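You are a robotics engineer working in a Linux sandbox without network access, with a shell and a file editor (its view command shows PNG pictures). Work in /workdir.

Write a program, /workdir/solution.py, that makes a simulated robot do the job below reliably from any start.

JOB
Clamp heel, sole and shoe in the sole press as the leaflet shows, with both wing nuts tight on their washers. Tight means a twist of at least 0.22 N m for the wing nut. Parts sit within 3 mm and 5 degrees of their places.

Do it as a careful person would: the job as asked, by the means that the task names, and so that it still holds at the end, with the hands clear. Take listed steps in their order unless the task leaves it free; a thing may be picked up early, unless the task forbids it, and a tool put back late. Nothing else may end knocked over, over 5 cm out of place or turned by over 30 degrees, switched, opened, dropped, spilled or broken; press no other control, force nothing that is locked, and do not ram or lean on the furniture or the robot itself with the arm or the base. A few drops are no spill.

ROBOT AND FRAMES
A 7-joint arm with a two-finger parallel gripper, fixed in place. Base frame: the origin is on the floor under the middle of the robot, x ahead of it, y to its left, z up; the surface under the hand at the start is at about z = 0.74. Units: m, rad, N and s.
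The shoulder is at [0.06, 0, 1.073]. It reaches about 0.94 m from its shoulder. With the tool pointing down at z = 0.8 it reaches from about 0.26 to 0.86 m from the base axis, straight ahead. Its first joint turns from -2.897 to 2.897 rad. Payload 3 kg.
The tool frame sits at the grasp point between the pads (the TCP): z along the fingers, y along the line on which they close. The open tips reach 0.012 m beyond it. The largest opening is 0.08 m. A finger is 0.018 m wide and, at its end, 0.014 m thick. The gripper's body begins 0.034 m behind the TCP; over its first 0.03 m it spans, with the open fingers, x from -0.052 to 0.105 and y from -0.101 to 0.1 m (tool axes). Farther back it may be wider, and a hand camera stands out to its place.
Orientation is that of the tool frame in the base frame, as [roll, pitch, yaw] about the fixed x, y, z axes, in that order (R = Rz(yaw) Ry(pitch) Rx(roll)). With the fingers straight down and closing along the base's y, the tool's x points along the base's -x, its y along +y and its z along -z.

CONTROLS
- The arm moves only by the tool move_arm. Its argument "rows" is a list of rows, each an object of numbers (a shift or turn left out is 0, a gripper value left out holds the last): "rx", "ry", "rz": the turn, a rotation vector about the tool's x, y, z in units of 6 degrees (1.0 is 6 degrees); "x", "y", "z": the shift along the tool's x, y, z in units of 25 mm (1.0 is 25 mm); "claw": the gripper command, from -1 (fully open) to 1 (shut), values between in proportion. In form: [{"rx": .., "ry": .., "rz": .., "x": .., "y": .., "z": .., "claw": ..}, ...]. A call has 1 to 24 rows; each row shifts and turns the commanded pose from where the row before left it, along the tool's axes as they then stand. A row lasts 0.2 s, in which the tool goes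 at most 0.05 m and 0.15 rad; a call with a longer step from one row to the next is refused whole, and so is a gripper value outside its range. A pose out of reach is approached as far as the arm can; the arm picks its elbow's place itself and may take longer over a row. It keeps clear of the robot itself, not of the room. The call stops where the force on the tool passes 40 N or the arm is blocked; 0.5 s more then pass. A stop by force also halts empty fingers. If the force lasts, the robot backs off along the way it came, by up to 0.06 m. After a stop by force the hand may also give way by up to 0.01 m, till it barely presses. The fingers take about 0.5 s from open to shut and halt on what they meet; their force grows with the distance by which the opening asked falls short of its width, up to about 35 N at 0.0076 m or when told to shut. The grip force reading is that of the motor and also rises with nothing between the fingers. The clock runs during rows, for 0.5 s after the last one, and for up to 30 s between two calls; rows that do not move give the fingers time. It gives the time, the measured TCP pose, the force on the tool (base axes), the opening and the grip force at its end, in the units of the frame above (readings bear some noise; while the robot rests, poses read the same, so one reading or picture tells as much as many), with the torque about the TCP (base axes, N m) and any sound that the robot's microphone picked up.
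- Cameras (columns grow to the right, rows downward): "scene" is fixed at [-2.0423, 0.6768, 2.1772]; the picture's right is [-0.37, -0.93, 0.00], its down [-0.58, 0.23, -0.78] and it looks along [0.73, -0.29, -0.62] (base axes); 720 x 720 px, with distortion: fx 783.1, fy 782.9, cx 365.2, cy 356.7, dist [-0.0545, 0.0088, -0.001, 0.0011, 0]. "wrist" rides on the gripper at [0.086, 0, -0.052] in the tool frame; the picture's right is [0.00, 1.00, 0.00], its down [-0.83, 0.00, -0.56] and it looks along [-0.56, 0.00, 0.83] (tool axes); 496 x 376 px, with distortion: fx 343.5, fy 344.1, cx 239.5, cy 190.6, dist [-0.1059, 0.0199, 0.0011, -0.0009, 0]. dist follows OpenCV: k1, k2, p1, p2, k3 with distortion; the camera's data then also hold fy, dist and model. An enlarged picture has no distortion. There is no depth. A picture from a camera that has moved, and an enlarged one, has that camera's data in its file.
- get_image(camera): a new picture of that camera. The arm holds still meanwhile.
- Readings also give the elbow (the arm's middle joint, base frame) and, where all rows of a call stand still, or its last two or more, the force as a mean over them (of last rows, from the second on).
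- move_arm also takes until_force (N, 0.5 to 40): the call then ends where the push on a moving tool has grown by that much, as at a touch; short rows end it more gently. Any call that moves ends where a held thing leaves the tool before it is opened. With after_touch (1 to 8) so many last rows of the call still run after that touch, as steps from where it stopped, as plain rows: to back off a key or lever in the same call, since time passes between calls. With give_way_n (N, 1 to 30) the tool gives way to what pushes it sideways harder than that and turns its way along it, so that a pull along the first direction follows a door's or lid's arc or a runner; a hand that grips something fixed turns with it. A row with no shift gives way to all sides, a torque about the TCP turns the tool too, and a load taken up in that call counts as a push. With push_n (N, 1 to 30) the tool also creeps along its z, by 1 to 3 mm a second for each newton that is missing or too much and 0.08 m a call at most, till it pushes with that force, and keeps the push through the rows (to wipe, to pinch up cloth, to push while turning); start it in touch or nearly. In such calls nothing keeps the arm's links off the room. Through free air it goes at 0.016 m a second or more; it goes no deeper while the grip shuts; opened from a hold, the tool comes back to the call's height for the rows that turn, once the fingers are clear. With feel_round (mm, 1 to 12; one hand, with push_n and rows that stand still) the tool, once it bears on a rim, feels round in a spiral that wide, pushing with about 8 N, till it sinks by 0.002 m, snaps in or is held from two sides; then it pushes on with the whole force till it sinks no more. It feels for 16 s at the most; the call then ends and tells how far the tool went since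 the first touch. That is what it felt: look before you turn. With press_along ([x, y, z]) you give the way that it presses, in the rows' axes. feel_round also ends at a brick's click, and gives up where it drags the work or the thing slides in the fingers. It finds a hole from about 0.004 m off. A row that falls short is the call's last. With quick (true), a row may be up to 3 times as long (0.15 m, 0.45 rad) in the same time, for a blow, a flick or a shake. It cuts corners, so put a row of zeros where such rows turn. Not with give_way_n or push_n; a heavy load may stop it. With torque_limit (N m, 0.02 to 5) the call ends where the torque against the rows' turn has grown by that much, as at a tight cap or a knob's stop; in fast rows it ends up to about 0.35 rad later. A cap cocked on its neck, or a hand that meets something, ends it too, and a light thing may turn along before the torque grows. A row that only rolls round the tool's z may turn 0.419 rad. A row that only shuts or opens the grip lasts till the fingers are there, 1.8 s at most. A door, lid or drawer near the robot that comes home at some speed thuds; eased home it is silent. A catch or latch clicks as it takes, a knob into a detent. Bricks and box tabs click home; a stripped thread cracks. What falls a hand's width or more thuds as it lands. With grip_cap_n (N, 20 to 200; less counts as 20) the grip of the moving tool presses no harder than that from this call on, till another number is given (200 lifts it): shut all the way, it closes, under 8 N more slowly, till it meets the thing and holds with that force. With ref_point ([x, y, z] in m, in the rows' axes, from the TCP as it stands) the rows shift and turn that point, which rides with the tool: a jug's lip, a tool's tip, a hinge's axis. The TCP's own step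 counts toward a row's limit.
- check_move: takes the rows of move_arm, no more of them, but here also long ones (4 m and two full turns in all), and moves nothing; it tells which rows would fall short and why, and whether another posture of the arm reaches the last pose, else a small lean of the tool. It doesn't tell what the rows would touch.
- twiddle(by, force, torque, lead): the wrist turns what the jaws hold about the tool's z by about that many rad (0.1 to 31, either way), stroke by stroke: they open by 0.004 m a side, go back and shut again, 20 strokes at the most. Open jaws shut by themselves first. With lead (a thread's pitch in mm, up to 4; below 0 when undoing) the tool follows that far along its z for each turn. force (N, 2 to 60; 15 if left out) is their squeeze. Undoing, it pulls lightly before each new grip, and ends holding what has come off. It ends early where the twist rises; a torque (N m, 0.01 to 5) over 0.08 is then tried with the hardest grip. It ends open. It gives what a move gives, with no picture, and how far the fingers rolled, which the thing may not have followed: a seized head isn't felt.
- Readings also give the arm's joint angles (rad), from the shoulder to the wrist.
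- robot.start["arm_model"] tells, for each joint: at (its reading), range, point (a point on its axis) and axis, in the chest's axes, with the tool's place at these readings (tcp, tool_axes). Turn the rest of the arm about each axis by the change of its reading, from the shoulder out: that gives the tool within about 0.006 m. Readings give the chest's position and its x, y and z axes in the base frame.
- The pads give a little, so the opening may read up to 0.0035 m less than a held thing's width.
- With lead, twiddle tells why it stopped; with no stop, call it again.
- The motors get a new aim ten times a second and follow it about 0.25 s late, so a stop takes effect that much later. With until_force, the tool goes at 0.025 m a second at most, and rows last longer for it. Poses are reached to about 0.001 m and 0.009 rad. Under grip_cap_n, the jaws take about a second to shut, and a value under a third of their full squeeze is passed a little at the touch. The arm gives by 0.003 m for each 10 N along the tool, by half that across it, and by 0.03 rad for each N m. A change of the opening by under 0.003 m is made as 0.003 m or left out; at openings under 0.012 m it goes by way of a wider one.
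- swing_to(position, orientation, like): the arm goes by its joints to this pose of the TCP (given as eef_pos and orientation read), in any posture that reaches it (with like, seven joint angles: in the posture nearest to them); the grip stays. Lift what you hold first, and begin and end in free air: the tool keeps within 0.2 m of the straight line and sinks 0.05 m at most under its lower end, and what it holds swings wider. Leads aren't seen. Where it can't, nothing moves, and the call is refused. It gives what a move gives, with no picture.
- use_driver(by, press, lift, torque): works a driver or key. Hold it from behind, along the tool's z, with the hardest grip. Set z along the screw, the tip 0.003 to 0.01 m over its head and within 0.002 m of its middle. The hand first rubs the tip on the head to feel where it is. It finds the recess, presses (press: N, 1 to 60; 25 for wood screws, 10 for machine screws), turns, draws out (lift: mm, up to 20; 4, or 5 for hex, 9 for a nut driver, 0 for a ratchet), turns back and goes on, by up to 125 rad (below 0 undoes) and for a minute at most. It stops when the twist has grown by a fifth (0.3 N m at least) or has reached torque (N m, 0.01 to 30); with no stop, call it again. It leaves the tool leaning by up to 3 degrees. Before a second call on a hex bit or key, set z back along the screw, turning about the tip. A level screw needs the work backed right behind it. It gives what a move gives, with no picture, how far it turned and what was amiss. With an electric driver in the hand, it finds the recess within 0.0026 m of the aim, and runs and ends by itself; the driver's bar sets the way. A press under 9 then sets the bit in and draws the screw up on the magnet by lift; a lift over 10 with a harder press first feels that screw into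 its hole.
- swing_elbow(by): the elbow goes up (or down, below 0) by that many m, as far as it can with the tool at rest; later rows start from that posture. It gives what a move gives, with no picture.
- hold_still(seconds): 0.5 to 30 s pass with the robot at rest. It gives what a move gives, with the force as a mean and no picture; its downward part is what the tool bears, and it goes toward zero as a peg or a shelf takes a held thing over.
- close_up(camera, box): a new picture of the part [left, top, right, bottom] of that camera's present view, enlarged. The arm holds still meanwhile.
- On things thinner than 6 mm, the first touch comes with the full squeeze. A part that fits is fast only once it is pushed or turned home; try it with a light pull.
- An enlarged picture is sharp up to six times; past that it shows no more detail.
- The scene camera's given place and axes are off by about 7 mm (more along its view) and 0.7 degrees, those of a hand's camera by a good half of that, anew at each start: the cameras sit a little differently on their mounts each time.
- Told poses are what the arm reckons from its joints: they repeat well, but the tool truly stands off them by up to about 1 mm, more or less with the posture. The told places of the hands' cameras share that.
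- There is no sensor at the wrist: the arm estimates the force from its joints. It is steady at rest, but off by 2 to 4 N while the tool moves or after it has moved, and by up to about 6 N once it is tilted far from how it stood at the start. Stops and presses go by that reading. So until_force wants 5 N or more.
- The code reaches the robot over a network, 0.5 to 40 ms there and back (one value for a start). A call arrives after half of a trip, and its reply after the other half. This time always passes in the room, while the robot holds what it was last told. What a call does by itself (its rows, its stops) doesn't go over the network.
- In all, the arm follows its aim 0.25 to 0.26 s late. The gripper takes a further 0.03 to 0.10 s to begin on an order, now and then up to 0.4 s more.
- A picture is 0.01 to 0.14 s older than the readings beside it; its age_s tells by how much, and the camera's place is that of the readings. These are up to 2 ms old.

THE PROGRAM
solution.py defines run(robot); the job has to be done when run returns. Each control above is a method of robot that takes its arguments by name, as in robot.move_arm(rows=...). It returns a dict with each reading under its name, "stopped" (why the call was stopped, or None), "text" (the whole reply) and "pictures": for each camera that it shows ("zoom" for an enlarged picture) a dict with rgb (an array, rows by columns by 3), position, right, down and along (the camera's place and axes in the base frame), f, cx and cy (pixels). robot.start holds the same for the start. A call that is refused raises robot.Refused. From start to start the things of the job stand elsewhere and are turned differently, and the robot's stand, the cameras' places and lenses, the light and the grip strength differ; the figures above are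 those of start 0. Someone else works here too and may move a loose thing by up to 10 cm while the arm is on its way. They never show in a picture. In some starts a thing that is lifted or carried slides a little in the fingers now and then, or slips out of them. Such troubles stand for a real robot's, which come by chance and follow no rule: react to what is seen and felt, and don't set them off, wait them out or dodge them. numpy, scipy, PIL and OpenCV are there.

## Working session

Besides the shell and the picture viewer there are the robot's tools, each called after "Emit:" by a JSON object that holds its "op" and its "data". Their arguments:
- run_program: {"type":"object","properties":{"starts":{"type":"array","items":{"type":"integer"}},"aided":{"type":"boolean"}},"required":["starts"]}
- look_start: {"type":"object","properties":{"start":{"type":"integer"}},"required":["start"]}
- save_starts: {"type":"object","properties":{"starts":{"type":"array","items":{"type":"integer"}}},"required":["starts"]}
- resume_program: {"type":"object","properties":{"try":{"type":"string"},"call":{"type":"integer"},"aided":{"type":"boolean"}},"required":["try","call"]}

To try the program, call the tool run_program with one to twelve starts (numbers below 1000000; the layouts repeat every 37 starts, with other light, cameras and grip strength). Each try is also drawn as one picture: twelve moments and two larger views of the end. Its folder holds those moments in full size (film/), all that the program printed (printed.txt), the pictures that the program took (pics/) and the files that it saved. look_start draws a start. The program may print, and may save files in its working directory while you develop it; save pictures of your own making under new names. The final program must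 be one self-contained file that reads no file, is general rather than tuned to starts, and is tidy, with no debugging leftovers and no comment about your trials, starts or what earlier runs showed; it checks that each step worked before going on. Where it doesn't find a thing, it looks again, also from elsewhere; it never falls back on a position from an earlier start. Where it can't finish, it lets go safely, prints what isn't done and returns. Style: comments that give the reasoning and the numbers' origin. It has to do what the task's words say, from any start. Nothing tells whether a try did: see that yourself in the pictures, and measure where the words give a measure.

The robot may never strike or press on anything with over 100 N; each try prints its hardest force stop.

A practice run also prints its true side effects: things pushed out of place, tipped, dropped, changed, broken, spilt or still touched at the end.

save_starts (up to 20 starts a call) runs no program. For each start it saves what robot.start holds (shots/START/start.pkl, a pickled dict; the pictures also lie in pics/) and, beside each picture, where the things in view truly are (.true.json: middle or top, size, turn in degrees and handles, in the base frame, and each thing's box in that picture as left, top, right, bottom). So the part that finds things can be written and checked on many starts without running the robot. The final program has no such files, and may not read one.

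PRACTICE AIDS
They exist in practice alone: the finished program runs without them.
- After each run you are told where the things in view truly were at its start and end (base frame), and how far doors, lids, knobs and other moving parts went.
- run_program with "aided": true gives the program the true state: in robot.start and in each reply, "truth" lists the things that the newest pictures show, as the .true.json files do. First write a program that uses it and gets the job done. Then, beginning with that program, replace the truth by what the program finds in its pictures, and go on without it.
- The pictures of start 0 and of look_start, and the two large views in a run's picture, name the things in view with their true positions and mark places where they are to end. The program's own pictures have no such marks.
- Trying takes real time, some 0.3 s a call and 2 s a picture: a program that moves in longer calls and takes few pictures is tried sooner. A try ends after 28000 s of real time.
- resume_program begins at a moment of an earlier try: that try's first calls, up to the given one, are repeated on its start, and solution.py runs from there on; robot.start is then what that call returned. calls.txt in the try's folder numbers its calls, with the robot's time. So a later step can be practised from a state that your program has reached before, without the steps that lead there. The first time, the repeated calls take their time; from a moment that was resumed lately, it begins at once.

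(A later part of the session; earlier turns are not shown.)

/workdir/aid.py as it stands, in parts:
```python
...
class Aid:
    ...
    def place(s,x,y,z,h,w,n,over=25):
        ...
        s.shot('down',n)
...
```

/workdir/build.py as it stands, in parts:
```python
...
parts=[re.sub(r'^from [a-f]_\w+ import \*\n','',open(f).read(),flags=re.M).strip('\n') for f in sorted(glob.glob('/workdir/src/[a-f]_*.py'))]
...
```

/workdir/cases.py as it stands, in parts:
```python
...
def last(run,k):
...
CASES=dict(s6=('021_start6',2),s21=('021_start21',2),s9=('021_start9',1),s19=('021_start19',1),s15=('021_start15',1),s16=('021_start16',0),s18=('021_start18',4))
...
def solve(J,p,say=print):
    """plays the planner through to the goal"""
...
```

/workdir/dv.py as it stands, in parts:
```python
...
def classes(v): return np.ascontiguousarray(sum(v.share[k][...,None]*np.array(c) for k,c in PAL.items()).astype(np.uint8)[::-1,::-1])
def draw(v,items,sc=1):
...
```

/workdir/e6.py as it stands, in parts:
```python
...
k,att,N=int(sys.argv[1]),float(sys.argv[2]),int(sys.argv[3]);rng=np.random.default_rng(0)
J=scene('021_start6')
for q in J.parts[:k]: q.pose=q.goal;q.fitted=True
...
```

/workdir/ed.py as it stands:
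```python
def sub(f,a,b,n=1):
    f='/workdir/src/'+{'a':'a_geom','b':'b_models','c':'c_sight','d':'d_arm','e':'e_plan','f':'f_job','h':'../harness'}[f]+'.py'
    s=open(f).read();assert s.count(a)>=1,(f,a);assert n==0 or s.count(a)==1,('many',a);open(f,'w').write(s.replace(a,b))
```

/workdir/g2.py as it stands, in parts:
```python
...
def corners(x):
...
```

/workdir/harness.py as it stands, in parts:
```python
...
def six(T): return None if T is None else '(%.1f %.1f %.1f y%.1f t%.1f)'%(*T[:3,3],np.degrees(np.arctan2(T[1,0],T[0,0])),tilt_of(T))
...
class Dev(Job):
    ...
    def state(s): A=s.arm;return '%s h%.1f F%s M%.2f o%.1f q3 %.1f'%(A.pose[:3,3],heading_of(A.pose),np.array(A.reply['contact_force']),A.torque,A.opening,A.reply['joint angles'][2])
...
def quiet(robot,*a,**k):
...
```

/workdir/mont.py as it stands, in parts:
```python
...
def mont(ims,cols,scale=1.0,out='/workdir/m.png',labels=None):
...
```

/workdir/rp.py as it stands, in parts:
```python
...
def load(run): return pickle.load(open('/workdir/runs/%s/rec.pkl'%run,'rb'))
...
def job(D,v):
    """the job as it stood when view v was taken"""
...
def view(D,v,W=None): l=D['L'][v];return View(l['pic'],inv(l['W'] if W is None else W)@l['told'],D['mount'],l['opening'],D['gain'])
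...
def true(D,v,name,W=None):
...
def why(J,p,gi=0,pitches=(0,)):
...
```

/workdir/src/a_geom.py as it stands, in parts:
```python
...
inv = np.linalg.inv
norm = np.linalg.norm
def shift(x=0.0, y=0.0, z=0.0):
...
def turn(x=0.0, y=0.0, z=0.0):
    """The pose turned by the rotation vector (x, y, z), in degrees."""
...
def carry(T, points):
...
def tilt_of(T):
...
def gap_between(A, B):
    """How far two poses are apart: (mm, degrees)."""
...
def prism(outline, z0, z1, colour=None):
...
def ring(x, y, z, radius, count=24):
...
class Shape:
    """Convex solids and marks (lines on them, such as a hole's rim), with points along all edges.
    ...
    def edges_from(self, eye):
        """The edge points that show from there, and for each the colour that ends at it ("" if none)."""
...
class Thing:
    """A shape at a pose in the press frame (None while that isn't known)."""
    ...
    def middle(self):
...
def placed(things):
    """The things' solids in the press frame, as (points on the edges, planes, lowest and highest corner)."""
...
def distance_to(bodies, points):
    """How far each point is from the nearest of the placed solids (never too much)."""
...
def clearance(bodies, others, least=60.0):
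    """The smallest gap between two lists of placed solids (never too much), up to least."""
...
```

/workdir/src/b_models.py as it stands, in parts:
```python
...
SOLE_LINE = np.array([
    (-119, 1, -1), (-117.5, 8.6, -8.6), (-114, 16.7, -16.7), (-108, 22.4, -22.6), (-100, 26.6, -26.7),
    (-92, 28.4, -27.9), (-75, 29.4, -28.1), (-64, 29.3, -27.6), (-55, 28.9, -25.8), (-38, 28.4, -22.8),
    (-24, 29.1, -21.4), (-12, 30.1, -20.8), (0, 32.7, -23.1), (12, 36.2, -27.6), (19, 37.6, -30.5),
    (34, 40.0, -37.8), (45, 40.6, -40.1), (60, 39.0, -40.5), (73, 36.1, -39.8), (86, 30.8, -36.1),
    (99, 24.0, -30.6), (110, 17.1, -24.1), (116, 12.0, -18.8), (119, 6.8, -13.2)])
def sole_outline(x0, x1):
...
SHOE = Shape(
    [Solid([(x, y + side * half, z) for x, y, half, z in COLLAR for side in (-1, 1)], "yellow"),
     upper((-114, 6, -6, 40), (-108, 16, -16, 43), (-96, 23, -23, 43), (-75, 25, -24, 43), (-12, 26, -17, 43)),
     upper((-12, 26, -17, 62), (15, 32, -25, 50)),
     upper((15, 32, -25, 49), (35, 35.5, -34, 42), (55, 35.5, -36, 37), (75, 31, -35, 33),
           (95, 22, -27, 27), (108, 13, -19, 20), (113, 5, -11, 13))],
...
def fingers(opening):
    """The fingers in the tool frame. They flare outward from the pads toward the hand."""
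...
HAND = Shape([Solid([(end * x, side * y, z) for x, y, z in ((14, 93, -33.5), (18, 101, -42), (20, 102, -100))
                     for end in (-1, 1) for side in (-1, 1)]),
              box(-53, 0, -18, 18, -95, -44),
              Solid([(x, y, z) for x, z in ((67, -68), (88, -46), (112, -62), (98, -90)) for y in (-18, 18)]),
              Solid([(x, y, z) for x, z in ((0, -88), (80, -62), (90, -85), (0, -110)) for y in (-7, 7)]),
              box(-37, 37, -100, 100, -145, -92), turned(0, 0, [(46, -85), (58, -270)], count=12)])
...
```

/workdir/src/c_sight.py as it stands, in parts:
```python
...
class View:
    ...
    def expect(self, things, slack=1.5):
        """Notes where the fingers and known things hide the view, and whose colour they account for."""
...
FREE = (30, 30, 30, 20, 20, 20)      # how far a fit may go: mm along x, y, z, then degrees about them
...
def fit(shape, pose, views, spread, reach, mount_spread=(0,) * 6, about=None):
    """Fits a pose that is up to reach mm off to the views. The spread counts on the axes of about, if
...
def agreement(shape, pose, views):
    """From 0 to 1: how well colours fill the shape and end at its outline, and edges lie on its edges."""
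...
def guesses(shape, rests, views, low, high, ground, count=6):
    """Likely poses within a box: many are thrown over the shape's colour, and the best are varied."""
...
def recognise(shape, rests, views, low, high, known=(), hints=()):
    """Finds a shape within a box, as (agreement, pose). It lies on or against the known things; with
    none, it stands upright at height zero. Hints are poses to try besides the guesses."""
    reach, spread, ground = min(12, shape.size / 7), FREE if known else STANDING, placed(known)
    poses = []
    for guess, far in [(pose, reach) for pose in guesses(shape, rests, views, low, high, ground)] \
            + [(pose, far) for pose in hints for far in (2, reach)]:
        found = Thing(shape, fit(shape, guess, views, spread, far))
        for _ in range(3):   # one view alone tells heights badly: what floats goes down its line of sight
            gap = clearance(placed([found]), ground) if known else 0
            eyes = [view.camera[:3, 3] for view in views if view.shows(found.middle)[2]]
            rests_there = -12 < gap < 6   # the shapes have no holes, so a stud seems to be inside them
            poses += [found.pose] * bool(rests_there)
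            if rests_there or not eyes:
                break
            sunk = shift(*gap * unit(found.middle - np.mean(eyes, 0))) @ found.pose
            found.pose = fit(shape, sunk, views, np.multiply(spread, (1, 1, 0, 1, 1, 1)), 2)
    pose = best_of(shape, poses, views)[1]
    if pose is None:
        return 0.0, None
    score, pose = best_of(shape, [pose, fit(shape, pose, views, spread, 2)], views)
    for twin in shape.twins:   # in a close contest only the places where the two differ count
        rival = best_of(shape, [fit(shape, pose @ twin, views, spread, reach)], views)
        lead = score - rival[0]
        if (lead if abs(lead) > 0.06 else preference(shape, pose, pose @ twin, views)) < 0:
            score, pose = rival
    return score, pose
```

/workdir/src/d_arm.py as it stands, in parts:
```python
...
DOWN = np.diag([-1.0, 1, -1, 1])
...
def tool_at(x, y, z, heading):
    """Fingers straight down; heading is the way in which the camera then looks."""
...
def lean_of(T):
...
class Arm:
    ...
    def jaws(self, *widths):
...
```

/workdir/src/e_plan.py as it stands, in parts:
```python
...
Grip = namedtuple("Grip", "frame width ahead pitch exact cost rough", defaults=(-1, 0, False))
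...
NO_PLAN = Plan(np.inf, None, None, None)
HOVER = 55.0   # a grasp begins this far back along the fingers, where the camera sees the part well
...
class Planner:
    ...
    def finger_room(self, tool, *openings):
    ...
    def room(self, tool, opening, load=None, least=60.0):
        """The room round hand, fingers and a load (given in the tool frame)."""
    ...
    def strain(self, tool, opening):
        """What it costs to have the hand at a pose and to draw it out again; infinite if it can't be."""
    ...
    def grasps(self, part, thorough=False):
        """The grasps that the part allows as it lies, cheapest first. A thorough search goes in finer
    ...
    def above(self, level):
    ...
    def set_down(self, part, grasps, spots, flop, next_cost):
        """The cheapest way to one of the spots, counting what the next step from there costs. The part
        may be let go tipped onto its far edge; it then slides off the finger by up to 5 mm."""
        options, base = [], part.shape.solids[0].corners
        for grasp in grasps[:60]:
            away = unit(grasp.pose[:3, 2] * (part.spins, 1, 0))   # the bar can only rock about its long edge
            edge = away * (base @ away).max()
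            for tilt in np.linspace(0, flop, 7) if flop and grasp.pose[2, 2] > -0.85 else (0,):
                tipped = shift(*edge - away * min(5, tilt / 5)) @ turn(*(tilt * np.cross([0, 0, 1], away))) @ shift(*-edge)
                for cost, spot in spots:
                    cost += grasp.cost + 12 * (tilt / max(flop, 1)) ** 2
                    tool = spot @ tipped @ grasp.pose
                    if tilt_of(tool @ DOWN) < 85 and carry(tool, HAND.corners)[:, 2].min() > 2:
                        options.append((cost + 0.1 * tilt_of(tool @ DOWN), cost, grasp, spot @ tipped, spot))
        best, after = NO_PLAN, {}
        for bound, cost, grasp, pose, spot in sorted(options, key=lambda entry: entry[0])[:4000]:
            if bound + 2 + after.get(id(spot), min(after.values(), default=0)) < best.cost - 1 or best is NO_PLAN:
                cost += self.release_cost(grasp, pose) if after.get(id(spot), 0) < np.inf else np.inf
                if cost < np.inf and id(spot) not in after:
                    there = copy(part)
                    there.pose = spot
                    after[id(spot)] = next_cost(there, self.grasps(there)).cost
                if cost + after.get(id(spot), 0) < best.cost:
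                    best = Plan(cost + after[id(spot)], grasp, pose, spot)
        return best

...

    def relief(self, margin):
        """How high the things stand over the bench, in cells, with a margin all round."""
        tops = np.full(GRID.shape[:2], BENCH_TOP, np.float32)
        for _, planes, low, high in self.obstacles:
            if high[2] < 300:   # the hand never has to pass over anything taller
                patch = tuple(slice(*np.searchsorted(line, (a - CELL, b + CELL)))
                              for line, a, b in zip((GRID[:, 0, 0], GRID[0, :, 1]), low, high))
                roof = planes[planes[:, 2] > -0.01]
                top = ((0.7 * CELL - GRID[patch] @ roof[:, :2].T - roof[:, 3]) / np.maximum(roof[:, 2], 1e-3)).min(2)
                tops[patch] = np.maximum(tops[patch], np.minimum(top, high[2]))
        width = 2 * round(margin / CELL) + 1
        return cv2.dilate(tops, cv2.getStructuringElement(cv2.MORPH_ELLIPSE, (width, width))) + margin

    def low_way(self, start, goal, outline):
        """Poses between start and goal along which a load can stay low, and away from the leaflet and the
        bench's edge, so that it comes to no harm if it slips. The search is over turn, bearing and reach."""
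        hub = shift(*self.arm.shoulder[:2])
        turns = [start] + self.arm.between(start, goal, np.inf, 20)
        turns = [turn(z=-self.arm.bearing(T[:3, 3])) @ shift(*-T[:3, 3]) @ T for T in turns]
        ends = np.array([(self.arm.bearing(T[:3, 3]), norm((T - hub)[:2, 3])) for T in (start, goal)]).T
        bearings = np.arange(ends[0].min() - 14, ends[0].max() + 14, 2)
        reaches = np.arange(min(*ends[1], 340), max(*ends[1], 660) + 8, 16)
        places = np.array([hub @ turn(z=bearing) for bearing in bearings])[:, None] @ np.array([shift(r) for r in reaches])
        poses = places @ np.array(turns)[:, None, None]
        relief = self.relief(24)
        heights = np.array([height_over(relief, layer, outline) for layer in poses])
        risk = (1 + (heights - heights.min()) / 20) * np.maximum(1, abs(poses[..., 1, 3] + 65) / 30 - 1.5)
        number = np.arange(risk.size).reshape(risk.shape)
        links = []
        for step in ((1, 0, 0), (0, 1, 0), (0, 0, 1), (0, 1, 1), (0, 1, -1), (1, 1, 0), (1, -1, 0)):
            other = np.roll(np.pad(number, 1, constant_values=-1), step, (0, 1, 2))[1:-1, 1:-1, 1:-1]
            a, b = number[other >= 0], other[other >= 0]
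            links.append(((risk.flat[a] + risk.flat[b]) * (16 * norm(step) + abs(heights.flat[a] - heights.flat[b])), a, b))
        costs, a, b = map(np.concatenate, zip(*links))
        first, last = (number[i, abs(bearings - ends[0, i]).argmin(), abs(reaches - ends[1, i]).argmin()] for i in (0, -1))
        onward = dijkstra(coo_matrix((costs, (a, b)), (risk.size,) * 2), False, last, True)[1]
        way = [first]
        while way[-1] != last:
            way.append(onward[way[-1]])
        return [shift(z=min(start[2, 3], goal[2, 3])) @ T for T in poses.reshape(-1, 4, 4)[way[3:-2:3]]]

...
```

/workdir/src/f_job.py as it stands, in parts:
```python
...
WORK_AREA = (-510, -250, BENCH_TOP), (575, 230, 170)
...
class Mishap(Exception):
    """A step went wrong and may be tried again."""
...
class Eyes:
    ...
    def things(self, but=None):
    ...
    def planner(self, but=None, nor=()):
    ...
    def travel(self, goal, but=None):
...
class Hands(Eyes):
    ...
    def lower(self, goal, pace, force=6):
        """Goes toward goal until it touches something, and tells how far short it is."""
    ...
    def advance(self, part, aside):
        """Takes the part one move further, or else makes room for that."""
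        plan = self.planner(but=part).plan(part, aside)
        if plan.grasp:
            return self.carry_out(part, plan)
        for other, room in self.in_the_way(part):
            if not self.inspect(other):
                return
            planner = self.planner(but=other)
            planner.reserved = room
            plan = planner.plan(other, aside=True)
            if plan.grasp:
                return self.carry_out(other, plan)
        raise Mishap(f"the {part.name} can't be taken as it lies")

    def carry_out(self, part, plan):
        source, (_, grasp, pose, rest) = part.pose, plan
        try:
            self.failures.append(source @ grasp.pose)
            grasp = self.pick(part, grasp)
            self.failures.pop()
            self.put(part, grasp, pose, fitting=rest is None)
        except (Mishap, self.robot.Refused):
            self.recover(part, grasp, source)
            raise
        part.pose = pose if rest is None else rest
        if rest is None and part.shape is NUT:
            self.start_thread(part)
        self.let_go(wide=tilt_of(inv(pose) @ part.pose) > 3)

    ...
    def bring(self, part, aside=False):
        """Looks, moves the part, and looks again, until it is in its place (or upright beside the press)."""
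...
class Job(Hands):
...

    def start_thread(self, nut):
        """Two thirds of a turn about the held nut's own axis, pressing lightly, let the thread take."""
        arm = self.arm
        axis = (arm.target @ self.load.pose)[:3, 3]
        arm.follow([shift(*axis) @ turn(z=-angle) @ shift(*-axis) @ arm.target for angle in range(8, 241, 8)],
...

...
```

View /workdir/m.png

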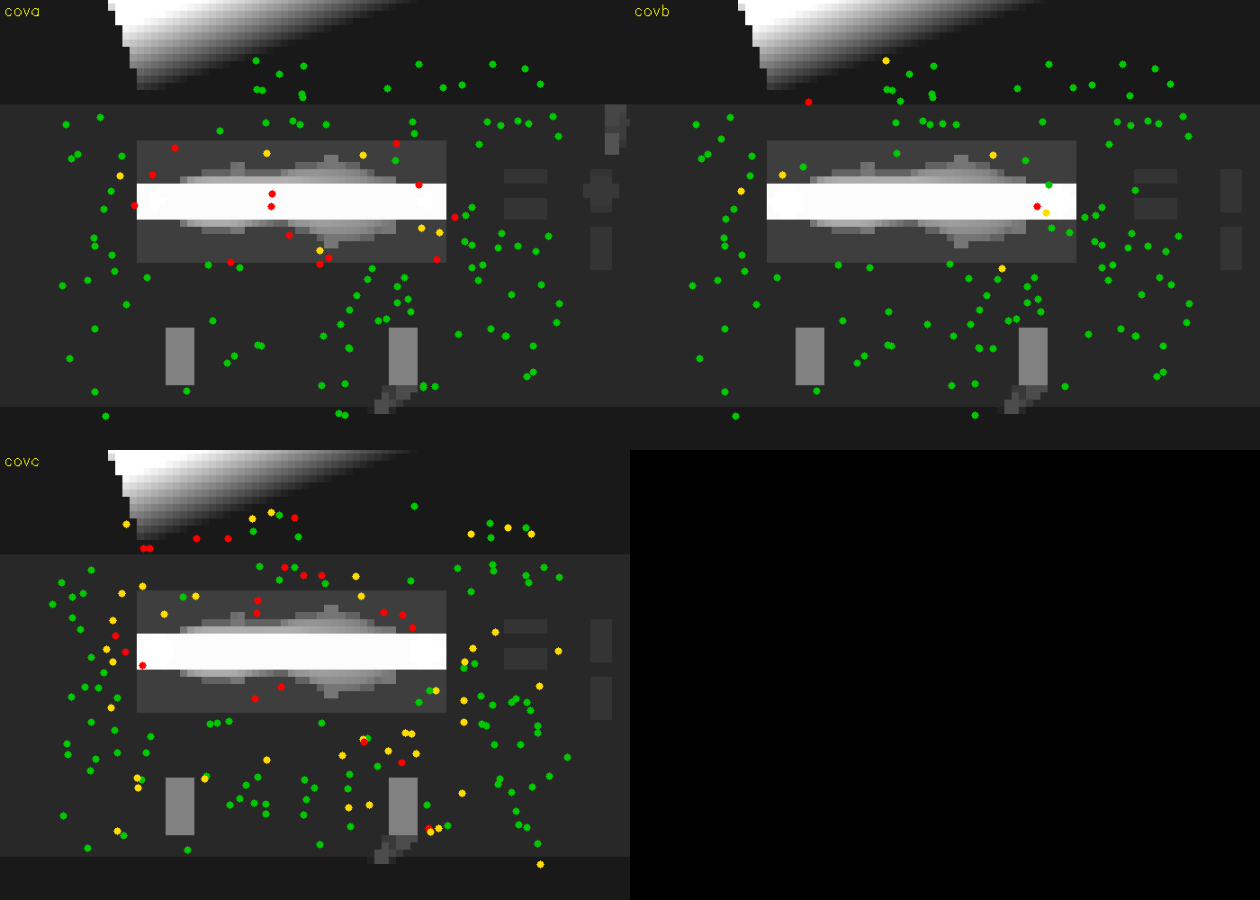

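```bash
cd /workdir && export OMP_NUM_THREADS=1 OPENBLAS_NUM_THREADS=1; cat > p1.py <<'E'
from ed import sub
sub('b','''def sole_outline(x0, x1):
    part = SOLE_LINE[(SOLE_LINE[:, 0] >= x0) & (SOLE_LINE[:, 0] <= x1)]
''','''def sole_outline(x0, x1, inset=0.0):
    part = SOLE_LINE[(SOLE_LINE[:, 0] >= x0) & (SOLE_LINE[:, 0] <= x1)] * [1 - inset / 200, 1, 1] + [0, -inset, inset]
''')
sub('b','''           (95, 22, -27, 27), (108, 13, -19, 20), (113, 5, -11, 13))],
''','''           (95, 22, -27, 27), (108, 13, -19, 20), (113, 5, -11, 13))]
    + [prism(sole_outline(a, b, 5.5), -0.1, 0, "yellow") for a, b in ((-118, -38), (-38, 0), (0, 119))],
''')
sub('b','# The yellow last shows above the shoe\'s collar,','# The yellow last shows on the shoe\'s underside and above its collar,')
sub('e','''Grip(shift(42, 0, 12), 72, 7, 50, cost=10)]),''','''Grip(shift(42, 0, 12), 72, 7, 50, cost=10)]
             + [Grip(shift(x, 2, high / 2) @ turn(x=90), high, 5, 180, cost=x / 5) for x, high in ((24, 49), (45, 42))],
             sides=[turn(x=116), turn(x=-116)], flop=35),''')
E
python p1.py; cat > e7.py <<'E'
from rp import *
D=load('021_start8');I=[i for i,l in enumerate(D['L']) if l['tag'].startswith('inspect shoe')];S=[i for i,l in enumerate(D['L']) if l['tag']=='survey']
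print(I,S[-4:])
ims=[]
for name,G in (('survey',S[-4:]),('insp',I[-4:]),('up',I[:3])):
    J=job(D,G[-1]);p=J.parts[2];V=[view(D,j) for j in G]
    if name=='survey': J=job(D,I[-1]);p=J.parts[2]
    for v in V: v.expect(J.things(but=p))
    t=time.time();s,T=recognise(SHOE,p.rests,V,*WORK_AREA,J.things(but=p));print(name,s,six(T),carry(T,SHOE.middle),true(D,G[-2],'shoe'),time.time()-t,T[2,:3].round(2).tolist())
    if name=='insp': ims=[draw(v,[(SHOE,T)]) for v in V];pickle.dump(T,open('shoe8.pkl','wb'))
mont(ims,2,1.1)
E
python e7.py
```

```text
[43, 44, 45, 51, 52, 53, 58, 59, 60, 61, 62, 63, 64, 73, 74, 75, 76, 77, 78, 79, 80, 85, 86, 87, 88, 89, 90, 91, 92, 101, 102, 103, 104, 105, 106, 107, 108, 113, 114, 115, 116, 117, 118, 119, 120] [109, 110, 111, 112]
survey 0.49615029711895564 (-46.1 -66.9 26.5 y-8.0 t21.2) [-54.12 -76.14  58.75] [(array([ -49.41, -110.47,   22.29]), np.float64(-4.9575313322087595), 116)] 1.4988481998443604 [0.22, 0.28, 0.93]
insp 0.21709045108285627 (-48.1 -68.1 62.4 y-179.0 t30.8) [-56.03 -51.81  91.69] [(array([ -49.41, -110.47,   22.29]), np.float64(-4.9575313322087595), 116)] 1.7272250652313232 [-0.23, 0.46, 0.86]
up 0.740377937959082 (-250.7 -60.2 0.8 y90.1 t0.6) [-250.08  -59.54   35.25] [(array([-249.56,  -60.42,   35.29]), np.float64(90.04246866779124), 0)] 1.3579201698303223 [0.0, 0.01, 1.0]
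```

View /workdir/m.png

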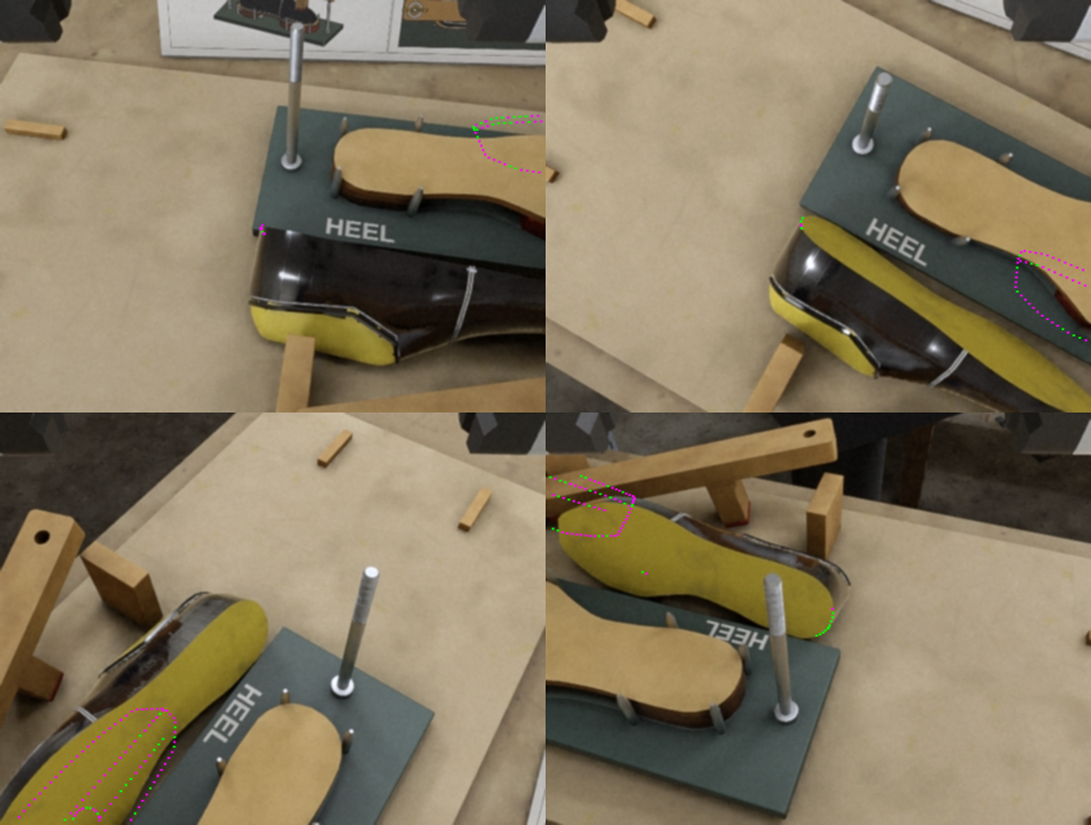

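```bash
cd /workdir && export OMP_NUM_THREADS=1 OPENBLAS_NUM_THREADS=1; cat > e8.py <<'E'
from rp import *
D=load('021_start8');I=[i for i,l in enumerate(D['L']) if l['tag'].startswith('inspect shoe')];S=[i for i,l in enumerate(D['L']) if l['tag']=='survey']
J=job(D,I[-1]);p=J.parts[2]
T0=shift(-49.4,-110.5,22.3)@turn(z=-5)@turn(x=116)@shift(*-SHOE.middle)
for G in (S[-4:],S[4:8],[51,52,53],I[-4:]):
    V=[view(D,j) for j in G]
    for v in V: v.expect(J.things(but=p))
    T=fit(SHOE,T0,V,FREE,8);print(G,agreement(SHOE,T,V),six(T),carry(T,SHOE.middle),T[2,:3].round(3).tolist(),clearance(placed([Thing(SHOE,T)]),placed([J.board])))
    for v in V:
        g=guesses(SHOE,p.rests,[v],*WORK_AREA,placed(J.things(but=p)));print('   ',[tuple(np.round(gap_between(x@shift(*SHOE.middle),T@shift(*SHOE.middle))).astype(int).tolist()) for x in g])
mont([draw(v,[(SHOE,T)]) for v in V[1:]]+[classes(V[3])],2,1.1)
E
python e8.py
```

```text
[109, 110, 111, 112] 0.6789020654170533 (-47.5 -79.6 39.9 y-4.6 t117.4) [ -49.31 -109.98   23.77] [-0.005, 0.888, -0.46] 2.8876242424138994
    [(48, 121), (142, 179), (166, 180), (89, 176), (131, 173), (66, 177)]
    [(66, 115), (123, 180), (38, 117), (139, 176), (3, 5), (131, 171)]
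    [(149, 127), (186, 122)]
    []
[15, 16, 17, 18] 0.006622118750920352 (-49.4 -77.0 39.8 y-3.5 t115.0) [ -51.86 -107.99   24.91] [-0.089, 0.902, -0.423] -1.8256821365637137
    []
    []
    [(186, 134), (202, 140), (236, 143), (181, 141), (175, 130), (259, 132)]
    [(213, 140), (218, 129), (212, 127), (206, 142), (231, 143), (219, 129)]
[51, 52, 53] 0.7720598504448305 (-46.6 -79.4 39.9 y-4.4 t116.9) [ -48.01 -110.01   24.17] [0.014, 0.892, -0.452] 2.1417180191200487
    [(5, 3), (56, 179), (94, 114), (66, 7), (43, 116), (125, 116)]
    [(18, 6), (41, 117), (52, 3), (46, 177), (72, 179), (52, 5)]
    [(44, 115), (44, 119), (134, 178), (21, 121), (72, 118), (118, 173)]
[117, 118, 119, 120] 0.6530323462750329 (-47.5 -78.9 40.5 y-4.2 t118.1) [ -48.73 -109.18   24.03] [0.015, 0.882, -0.471] 1.8638565183757407
    [(32, 116), (62, 118), (135, 180), (57, 122), (37, 119), (74, 123)]
    [(32, 114), (52, 130), (143, 180), (17, 9), (76, 174), (74, 177)]
    [(128, 177), (131, 176), (52, 123), (32, 120), (132, 174), (121, 118)]
    [(179, 170), (178, 169), (223, 173), (155, 118), (119, 174), (126, 121)]
```

View /workdir/m.png

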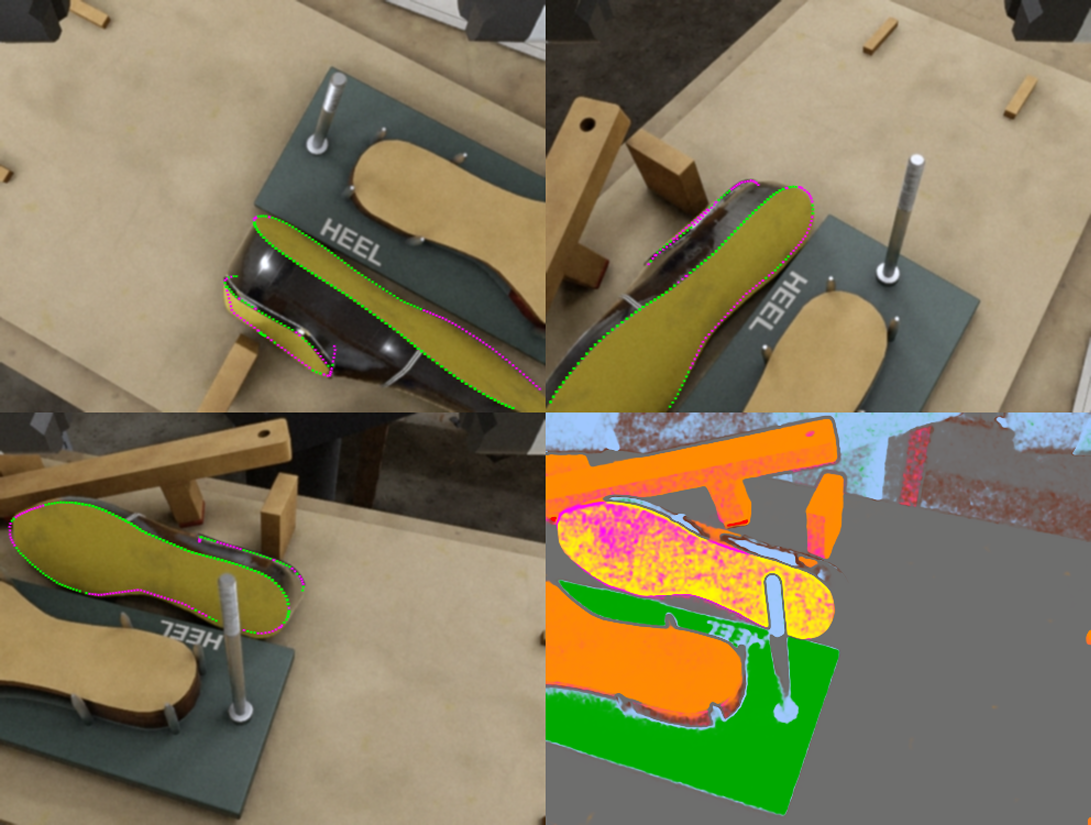

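```bash
cd /workdir && export OMP_NUM_THREADS=1 OPENBLAS_NUM_THREADS=1; cat > p1.py <<'E'
from ed import sub
sub('b','sole_outline(a, b, 5.5), -0.1, 0','sole_outline(a, b, 4.5), -0.1, 0')
sub('b','1 - inset / 200','1 - inset / 130')
sub('c','''    poses = []
    for guess, far in [(pose, reach) for pose in guesses(shape, rests, views, low, high, ground)] \\
            + [(pose, far) for pose in hints for far in (2, reach)]:
''','''    poses, likely = [], guesses(shape, rests, views, low, high, ground)
    if shape is SHOE:   # on its side, it shows each view another patch of yellow
        likely += [pose for rest in rests[1:] for view in views for pose in guesses(shape, [rest], [view], low, high, ground, 2)]
    for guess, far in [(pose, reach) for pose in likely] + [(pose, far) for pose in hints for far in (2, reach)]:
''')
sub('e','''    def relief(self, margin):''','''    def drag(self, part):
        """For a part that offers no grasp: the poses between which the shut fingertips, set on its top,
        draw it toward more open ground; or None."""
        def openness(place):
            return sum(min(distance_to(self.above(0), np.array([[*place[:2], z]]))[0], limit)
                       for z, limit in ((7, 35), (70, 100))) - max(abs(place[1] + 90), 60) / 2

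        top = carry(part.pose, part.shape.corners)[:, 2].max()
        tools = [tool_at(*part.middle[:2], top, heading) @ turn(y=pitch) @ shift(9 * np.sign(pitch), 0, -12)
                 for heading in range(0, 360, 15) for pitch in (0, -12, 12, -24, 24, -32, 32, 40)]
        tools = sorted(((self.strain(T, 0), T) for T in tools if self.finger_room(T, 0) > 0.5), key=lambda entry: entry[0])
        ways = [shift(*carry(turn(z=angle), (length, 0, 0))) for length in (15, 30, 50, 80) for angle in range(0, 360, 15)]
        for way in sorted(ways, key=lambda way: -openness(carry(way, part.middle))):
            steps = [shift(*way[:3, 3] * t) for t in np.linspace(0.2, 1, 6)]
            if clearance(placed(Thing(part.shape, shift(z=1.5) @ step @ part.pose) for step in steps), self.obstacles, 1.0) > -1:
                for cost, T in tools:
                    if cost < np.inf and all(self.room(step @ T, 0, least=1.0) > 0.5 for step in steps) and \\
                            self.strain(way @ T, 0) < np.inf:
                        return T, way @ T
        return None

    def relief(self, margin):''')
sub('e','''        number = np.arange(risk.size)''','''        risk *= np.where((abs(poses[..., :2, 3]) < (190, 80)).all(-1), 4, 1)   # on the press it would be hard to get at
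        number = np.arange(risk.size)''')
sub('f','''                return self.carry_out(other, plan)
        raise Mishap(f"the {part.name} can't be taken as it lies")
''','''                return self.carry_out(other, plan)
        self.drag(part)

    def drag(self, part):
        arm, stroke = self.arm, self.planner(but=part).drag(part)
        if stroke is None:
            raise Mishap(f"the {part.name} can't be taken as it lies")
        start, way = stroke[0], stroke[1] @ inv(stroke[0])
        self.failures.append(start)   # so that a second stroke differs
        self.travel(start @ shift(z=-HOVER))
        arm.jaws(0)
        if self.lower(start @ shift(z=-4), 5, force=8) < 3:
            self.lower(shift(z=-8) @ start, 0.6, force=5)
            arm.move(way @ shift(z=-0.7) @ arm.target, pace=3, until_force=10)
            part.pose = way @ part.pose
        arm.move(arm.target @ shift(z=-HOVER), pace=12)
''')
sub('h','''    def start_thread''','''    def drag(s,p):
        s.tag='drag';o=s.arm.move
        def move(*a,**k): r=o(*a,**k);s.say('  drag',s.state(),'ln%.0f'%norm(lean_of(s.arm.pose)));return r
        s.arm.move=move
        try: super().drag(p)
        finally: del s.arm.move
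    def start_thread''')
E
python p1.py; python e7.py; cat > e4.py <<'E'
from cases import *
J,p=last(*CASES['s18']);t=time.time();r=J.planner(p).drag(p);print([six(T@DOWN) for T in r],carry(r[0],fingers(0).corners)[:,2].min(),time.time()-t)
J,p=far(1,192);t=time.time();r=J.planner(p).drag(p);print(r and [six(T@DOWN) for T in r],time.time()-t)
D=load('021_start8');J=job(D,53);p=J.parts[2];p.pose=shift(-49.4,-110.5,23)@turn(z=-5)@turn(x=116)@shift(*-SHOE.middle)
for q in J.parts[:2]: q.fitted=True
solve(J,p)
T=J.parts[3].pose;J.parts[3].pose=None;print(len(J.planner(p).grasps(p,True)));r=J.planner(p).drag(p);print(r and [six(T@DOWN) for T in r]);why(J,p,4,range(-180,180,30))
J.parts[3].pose=T;p.pose=shift(-290,-60,23)@turn(z=80)@turn(x=116)@shift(*-SHOE.middle);print(len(J.planner(p).grasps(p)));solve(J,p)
E
python e4.py | grep -v ^goal
```

```text
[43, 44, 45, 51, 52, 53, 58, 59, 60, 61, 62, 63, 64, 73, 74, 75, 76, 77, 78, 79, 80, 85, 86, 87, 88, 89, 90, 91, 92, 101, 102, 103, 104, 105, 106, 107, 108, 113, 114, 115, 116, 117, 118, 119, 120] [109, 110, 111, 112]
survey 0.7255625389249039 (-48.0 -79.3 39.5 y-4.6 t116.5) [ -49.97 -110.12   24.15] [(array([ -49.41, -110.47,   22.29]), np.float64(-4.9575313322087595), 116)] 2.943138837814331 [0.01, 0.9, -0.45]
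insp 0.712427019358525 (-47.8 -79.2 39.2 y-4.4 t116.4) [ -49.61 -110.03   23.97] [(array([ -49.41, -110.47,   22.29]), np.float64(-4.9575313322087595), 116)] 4.338314533233643 [0.01, 0.9, -0.44]
up 0.7071143909845046 (-249.7 -60.4 0.8 y90.0 t0.3) [-249.91  -59.92   35.22] [(array([-249.56,  -60.42,   35.29]), np.float64(90.04246866779124), 0)] 3.545128107070923 [-0.0, -0.01, 1.0]
['(-24.2 -37.3 31.2 y90.0 t32.0)', '(0.8 -80.6 31.2 y90.0 t32.0)'] 16.260453999152297 0.21952462196350098
['(344.3 124.2 26.1 y75.0 t32.0)', '(354.9 134.8 26.1 y75.0 t32.0)'] 2.169079542160034
    NOPLAN 95s
138
['(-49.4 -110.5 82.5 y30.0 t0.0)', '(27.9 -131.2 82.5 y30.0 t0.0)']
here 0 -180 tw78 [1, 1, 1] f3.8 hand22.9 self4.7 out[20, 53, 60] strain4.3
here 0 -150 tw70 [1, 1, 1] f0.6 hand1.7 self-7.1 out[10, 16, 60] straininf
here 0 150 tw85 [0, 0, 1] f0.6 hand12.0 self-6.3 out[5, 8, 60] straininf
here 180 -180 tw-101 [1, 1, 0] f3.8 hand11.1 self4.7 out[20, 53, 60] straininf
here 180 -150 tw-94 [0, 0, 1] f0.6 hand12.0 self-6.3 out[15, 39, 60] straininf
here 180 150 tw-109 [0, 0, 0] f0.6 hand1.7 self-17.8 out[10, 16, 60] straininf
35
    NOPLAN 188s
```

```bash
cd /workdir && export OMP_NUM_THREADS=1 OPENBLAS_NUM_THREADS=1; cat > p1.py <<'E'
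from ed import sub
sub('b','''    + [prism(sole_outline(a, b, 4.5), -0.1, 0, "yellow") for a, b in ((-118, -38), (-38, 0), (0, 119))],
''','''    + [prism(sole_outline(a, b, inset), *layer) for a, b in ((-118, -38), (-38, 0), (0, 119))
       for inset, *layer in ((4.5, -0.1, 0, "yellow"), (3.7, 0, 0.3))],
''')
sub('e','''        options, base = [], part.shape.solids[0].corners
''','''        options, base = [], part.shape.corners[abs(part.shape.corners[:, 2]) < 0.5]
''')
sub('e','''                    if tilt_of(tool @ DOWN) < 85 and carry(tool, HAND.corners)[:, 2].min() > 2:
                        options.append((cost + 0.1 * tilt_of(tool @ DOWN), cost, grasp, spot @ tipped, spot))
''','''                    rise = max(0, 2.5 - carry(tool, HAND.corners)[:, 2].min())
                    if tilt_of(tool @ DOWN) < 85 and rise <= 25 * (part.shape is SHOE and tilt > 0):
                        cost += rise / 2
                        options.append((cost + 0.1 * tilt_of(tool @ DOWN), cost, grasp, shift(z=1.2 * rise) @ spot @ tipped, spot))
''')
sub('e','''may be let go tipped onto its far edge; it then slides off the finger by up to 5 mm."""''','''may be let go tipped onto its far edge; it then slides off the finger by up to 5 mm. The shoe can
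        only be righted if it slides farther, since the end of the hand comes down first."""''')
sub('e','''            if bound + 2 + after.get(id(spot), min(after.values(), default=0)) < best.cost - 1 or best is NO_PLAN:
''','''            if len(after) > (60 if next_cost == self.direct else 12):   # looking two steps ahead takes long
                break
            if bound + 2 + after.get(id(spot), min(after.values(), default=0)) < best.cost - 1 or best is NO_PLAN:
''')
E
python p1.py; python e7.py | tail -3; sed -i '2,3d; s/;why(J,p,4.*//' e4.py; python e4.py | grep -v ^goal
```

```text
survey 0.7300034359548926 (-47.3 -79.4 38.9 y-4.7 t116.7) [ -49.15 -110.19   23.44] [(array([ -49.41, -110.47,   22.29]), np.float64(-4.9575313322087595), 116)] 2.4605793952941895 [-0.0, 0.89, -0.45]
insp 0.713247213178188 (-47.9 -79.2 39.2 y-4.4 t116.4) [ -49.34 -110.05   23.98] [(array([ -49.41, -110.47,   22.29]), np.float64(-4.9575313322087595), 116)] 3.4720962047576904 [0.01, 0.9, -0.44]
up 0.7482943531372951 (-250.9 -60.1 1.0 y90.2 t0.8) [-250.48  -59.46   35.44] [(array([-249.56,  -60.42,   35.29]), np.float64(90.04246866779124), 0)] 2.468737840652466 [0.0, 0.01, 1.0]
    bar w32 c22 ln3 tw108 -> (210.0 -130.0 35.8 y150.0 t12.0) t12 ln2 11s
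    shoe w49 c55 ln26 tw78 -> (-250.0 -90.0 0.1 y90.0 t0.0) t35 ln55 4s
    shoe w46 c7 ln0 tw149 -> goal t0 ln0 0s
194
['(-250.1 -89.3 81.1 y60.0 t0.0)', '(-229.3 -166.5 81.1 y60.0 t0.0)']
35
    shoe w49 c53 ln26 tw140 -> (-250.0 -90.0 0.1 y90.0 t0.0) t35 ln55 4s
    shoe w46 c7 ln0 tw149 -> goal t0 ln0 0s
```

```bash
cd /workdir && export OMP_NUM_THREADS=1 OPENBLAS_NUM_THREADS=1; cat > e9.py <<'E'
from rp import *
OLD=Shape(SHOE.solids[:4],[ring(-68,0,70,4.7)])
for r in ('021_start8','021_start6','019_start3','019_start13','019_start0'):
    D=load(r);I=[i for i,l in enumerate(D['L']) if l['tag'].startswith('inspect shoe')]
    for G in (I[:3],I[-3:])[:1 if r[:3]=='021' else 2]:
        J=job(D,G[-1]+1);p=J.parts[2];V=[view(D,j,J.arm.frame) for j in G]
        for v in V: v.expect(J.things(but=p))
        o=[]
        for S in (OLD,SHOE):
            T=fit(S,p.pose,V,FREE,2);i,c=S.edges_from(carry(inv(T),V[0].camera[:3,3]));o+=['%.2f'%agreement(S,T,V),six(T),int((S.owner[i]>0).sum())]
        print(r,*o)
print(S.points[i[S.owner[i]>0]][::3].tolist())
E
python e9.py | cut -c1-500
```

```text
021_start8 0.74 (-251.0 -59.9 1.1 y90.2 t0.9) 0 0.74 (-251.0 -59.9 1.1 y90.2 t0.9) 0
021_start6 0.79 (-250.6 -60.3 0.5 y90.1 t1.1) 0 0.79 (-250.7 -60.3 0.5 y90.1 t1.1) 0
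019_start3 0.74 (-250.7 -59.7 -0.1 y90.0 t0.6) 0 0.74 (-250.6 -59.7 -0.1 y90.0 t0.6) 0
019_start3 0.92 (-1.0 1.8 34.5 y0.4 t1.2) 0 0.92 (-1.0 1.8 34.5 y0.4 t1.2) 0
019_start13 0.73 (-250.9 -60.5 0.4 y90.1 t0.8) 0 0.73 (-250.9 -60.5 0.5 y90.1 t0.8) 0
019_start13 0.86 (0.1 -0.1 34.8 y-0.2 t0.9) 0 0.86 (0.1 -0.0 34.9 y-0.3 t0.8) 0
019_start0 0.76 (-250.9 -60.4 0.1 y90.1 t1.1) 0 0.76 (-250.9 -60.4 0.1 y90.1 t1.1) 0
019_start0 0.89 (-1.6 3.4 34.0 y0.4 t2.4) 0 0.89 (-1.7 3.2 33.9 y0.4 t2.2) 0
[]
```

```bash
cd /workdir && for s in 8 18 21 15; do grep -A9 DROP runs/021_start$s/log.txt | grep LOCATE | tail -1; done; grep LOCATE runs/021_start18/log.txt | sed -n '/#49[0-9]\|#50[0-9]/p'; grep -E "^(17[0-5]) " runs/021_start8/calls.txt | tr '\n' ';'
```

```text
#172 354s v47 LOCATE shoe
#441 881s v122 LOCATE washer at the heel
#173 350s v47 LOCATE shoe
#108 226s v31 LOCATE sole
#497 992s v138 LOCATE washer at the heel
170 350.5 s move_arm;171 352.0 s move_arm;172 353.5 s move_arm;173 357.9 s move_arm;174 357.9 s close_up;175 361.6 s move_arm;
```

```bash
cd /workdir && cat >> harness.py <<'E'
def resumed(robot,cases):
    """cases: (run, call, body); the one whose time fits is taken"""
    def when(r,n): return [float(l.split()[1]) for l in open('/workdir/runs/%s/calls.txt'%r) if l.split()[0]==str(n)][0]
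    r,n,body=min(cases,key=lambda c:abs(when(*c[:2])-robot.start['time']));quiet(robot,body,(r,n))
def only(k): return lambda J:J.bring(J.parts[k])
E
cat > solution.py <<'E'
import sys; sys.path.insert(0,"/workdir")
from harness import *
def run(robot): resumed(robot,[('021_start8',172,only(2)),('021_start21',173,only(2)),('021_start15',108,only(1)),('021_start18',497,only(4))])
E
```

```text
(no output)
```

Emit:
{"op": "resume_program", "data": {"try": "021_start8", "call": 172, "aided": true}}

```text
start 8: the program ran to its end; ended at 1277 s after 263 calls; force stops 0; side effects: none; picture: runs/023_start8/film.png
truly, at the start (base frame, m): heel block middle [0.698, 0.313, 0.757], turned 80.0 degrees; leather sole middle [0.16, 0.663, 0.76], turned 45.0 degrees; small patent shoe middle [0.242, 0.581, 0.784], turned 45.0 degrees; press bar middle [0.372, 0.319, 0.769], turned 156.0 degrees; press washer middle [0.712, 0.21, 0.758], turned -45.0 degrees; press washer middle [0.67, 0.168, 0.758], turned -45.0 degrees; wing nut middle [0.486, 0.117, 0.76], turned -171.0 degrees; wing nut middle [0.642, 0.038, 0.76], turned 119.0 degrees; press board middle [0.419, 0.404, 0.772], turned -45.0 degrees; sole press middle [0.461, 0.447, 0.821], turned -45.0 degrees
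truly, at the end (base frame, m): heel block middle [0.399, 0.508, 0.771], turned -45.0 degrees; leather sole middle [0.461, 0.447, 0.782], turned -44.0 degrees; small patent shoe middle [0.278, 0.516, 0.771], turned 44.0 degrees; press bar middle [0.516, 0.209, 0.769], turned 105.0 degrees; press washer middle [0.712, 0.21, 0.758], turned -45.0 degrees; press washer middle [0.67, 0.168, 0.758], turned -45.0 degrees; wing nut middle [0.486, 0.117, 0.76], turned -171.0 degrees; wing nut middle [0.642, 0.038, 0.76], turned 119.0 degrees; press board middle [0.419, 0.404, 0.772], turned -45.0 degrees; sole press middle [0.461, 0.447, 0.821], turned -45.0 degrees
Trying again: the shoe slipped out.
#433 1274s v78 NOT DONE the shoe could not be fitted
```

```bash
cd /workdir && grep -v "refit\|LOCATE\|fixtures\|fitted " runs/023_start8/log.txt | head -48 | cut -c1-170
```

```text
#180 368s v4 survey [[-87, 1], [0, 0], [-49, -110], [30, -156], [345, -49], [345, 11], [251, -215], [417, -160]]
#186 398s v7 inspect shoe True 0.78 (-46.9 -79.5 39.3 y-4.5 t116.3) truth-[-1.1 -0.1 -1.8] y-5 t116
#194 434s v11 inspect bar True 0.89 (32.9 -155.9 36.1 y-161.7 t12.3) truth-[ 0.1 -0.1 -0.7] y-162 t12
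#194 434s v11 pick bar w32 c7 tw108 ln12 
#206 458s v12   picked [-0.6 -0.3 -0. ] [  36.  -155.5   90.5] h-161.8 F[ 1.4  0.9 -1.4] M-0.15 o31.7 q3 -0.1
#206 458s v12 put (210.0 -130.0 35.8 y150.0 t12.0) ln12
#208 462s v13   load 0.75 [-0.   0.   0.2] [ 0. -0.  0.] truth-[ 0.4 -0.5 -0.2] y150 t11
#213 469s v13   down (210.2 -130.5 36.2 y149.9 t12.2) [ 208.3 -129.4   49.6] h149.9 F[-0.2  0.4  0.1] M-0.06 o31.7 q3 -0.2
#221 483s v16 inspect shoe True 0.79 (-46.6 -79.5 39.2 y-4.5 t116.3) truth-[-1.3 -0.1 -1.8] y-5 t116
#221 483s v16 pick shoe w49 c12 tw79 ln26 
#233 514s v17   picked [ 0.6  0.1 -0. ] [ -25.4 -120.1   73.9] h176.1 F[-0.6  1.4 -3.9] M-0.08 o44.3 q3 -0.2
#233 514s v17 put (-248.3 -90.0 40.2 y90.0 t35.0) ln55
#235 522s v17   down (-247.9 -90.7 60.6 y90.1 t35.1) [-240.5  -66.8   85.4] h-90.0 F[ 1.3  2.6 -4.3] M-0.14 o43.0 q3 0.2
Trying again: the shoe slipped out.
#246 542s v21 survey [[-87, 1], [0, 0], [-177, -79], [207, -129], [345, -49], [345, 11], [252, -215], [418, -160]]
#252 569s v24 inspect shoe True 0.65 (-208.2 -79.1 39.7 y87.0 t116.3) truth-[-0.2 -0.4 -2.2] y87 t116
#253 602s v24   drag [-177.3  -78.9  140.4] h45.1 F[-0.6  0.9 -0.1] M-0.10 o52.5 q3 -0.1 ln0
#255 606s v24   drag [-176.9  -79.    89.9] h45.1 F[-0.7 -0.5  0. ] M0.10 o0.0 q3 -0.1 ln0
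#256 611s v24   drag [-177.   -79.    77.9] h45.1 F[-0.7  0.9 -0.8] M0.19 o0.0 q3 -0.1 ln0
#258 617s v24   drag [-255.2 -100.4   77.2] h45.1 F[-0.1 -0.4 -0.2] M-0.04 o0.0 q3 -0.0 ln0
#259 619s v24   drag [-254.8 -100.9  132.6] h45.0 F[ 0.1  1.3 -0.1] M-0.18 o0.0 q3 -0.0 ln0
#265 629s v27 inspect shoe False 0.64 (-209.6 -80.6 39.0 y88.6 t116.4) truth-[ 0.6 -0.5 -1.5] y89 t116
#271 641s v30 inspect shoe True 0.66 (-209.4 -80.2 38.5 y88.6 t116.4) truth-[ 0.4 -0.9 -1. ] y89 t116
#272 674s v30   drag [-178.4  -80.4  138.9] h75.2 F[-0.5  0.   0. ] M0.06 o0.0 q3 -0.1 ln0
#274 677s v30   drag [-178.8  -80.7   88.5] h75.0 F[-0.3  0.   0. ] M-0.02 o0.0 q3 -0.1 ln0
#275 682s v30   drag [-178.6  -79.7   76.5] h75.1 F[-0.2 -0.5  0.6] M0.00 o0.0 q3 -0.1 ln0
#277 689s v30   drag [-219.3 -150.1   76.2] h75.1 F[0.7 0.3 0.3] M-0.02 o0.0 q3 -0.0 ln0
#278 690s v30   drag [-219.2 -150.8  131.2] h75.0 F[-0.7  0.5  0.2] M-0.23 o0.0 q3 -0.0 ln0
#284 700s v33 inspect shoe False 0.66 (-209.2 -80.9 39.6 y88.6 t116.5) truth-[ 0.2 -0.2 -2. ] y89 t116
#290 712s v36 inspect shoe True 0.66 (-209.0 -80.4 39.6 y88.7 t116.3) truth-[ 0.  -0.7 -2.1] y89 t116
#291 745s v36   drag [-177.8  -80.   140.1] h120.0 F[ 0.   0.4 -0.7] M0.15 o0.0 q3 -0.2 ln0
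#293 748s v36   drag [-178.1  -80.2   90. ] h120.0 F[ 0.1  0.  -0.3] M0.02 o0.0 q3 -0.2 ln0
#294 753s v36   drag [-178.1  -80.3   77.7] h120.0 F[-0.8 -0.2  0.1] M0.09 o0.0 q3 -0.2 ln0
#296 760s v36   drag [-218.1 -150.5   76.8] h120.0 F[-0.4  0.6 -0.6] M-0.18 o0.0 q3 -0.2 ln0
#297 761s v36   drag [-218.3 -151.   131.9] h120.0 F[-0.2  0.3 -0.5] M-0.21 o0.0 q3 -0.2 ln0
#303 771s v39 inspect shoe False 0.60 (-209.2 -80.7 39.0 y88.7 t116.5) truth-[ 0.2 -0.5 -1.4] y89 t116
#309 785s v42 inspect shoe True 0.68 (-209.1 -80.7 39.1 y88.7 t116.3) truth-[ 0.1 -0.4 -1.6] y89 t116
#310 817s v42   drag [-178.2  -80.4  139.9] h135.1 F[-1.   0.9 -0.4] M-0.06 o0.0 q3 -0.4 ln0
#312 821s v42   drag [-178.1  -80.2   89.2] h135.1 F[ 0.2  0.9 -0.9] M0.04 o0.0 q3 -0.3 ln0
#313 826s v42   drag [-178.1  -80.2   77. ] h135.0 F[ 0.3  0.7 -0.1] M-0.04 o0.0 q3 -0.3 ln0
#315 832s v42   drag [-217.7 -150.8   76.7] h135.1 F[ 1.   0.5 -1. ] M-0.11 o0.0 q3 -0.3 ln0
#316 834s v42   drag [-217.7 -151.   131.7] h135.0 F[-0.6  0.8 -0.5] M-0.15 o0.0 q3 -0.4 ln0
#322 844s v45 inspect shoe False 0.64 (-209.0 -80.8 39.3 y88.6 t116.5) truth-[ 0.  -0.4 -1.7] y89 t116
#328 856s v48 inspect shoe True 0.62 (-209.0 -80.6 39.4 y88.7 t116.3) truth-[-0.1 -0.6 -1.9] y89 t116
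#329 888s v48   drag [-178.4  -80.4  140.3] h-150.1 F[-0.9  0.6 -0.3] M-0.08 o0.0 q3 -0.3 ln0
#331 892s v48   drag [-178.3  -80.1   90.2] h-150.1 F[-0.5  0.9  0.5] M-0.03 o0.0 q3 -0.2 ln0
#332 897s v48   drag [-178.1  -80.3   77.9] h-150.1 F[-0.3  0.7  0. ] M-0.01 o0.0 q3 -0.3 ln0
#334 904s v48   drag [-219.3 -150.8   77.2] h-150.1 F[-0.5  0.8  0.4] M0.07 o0.0 q3 -0.2 ln0
```

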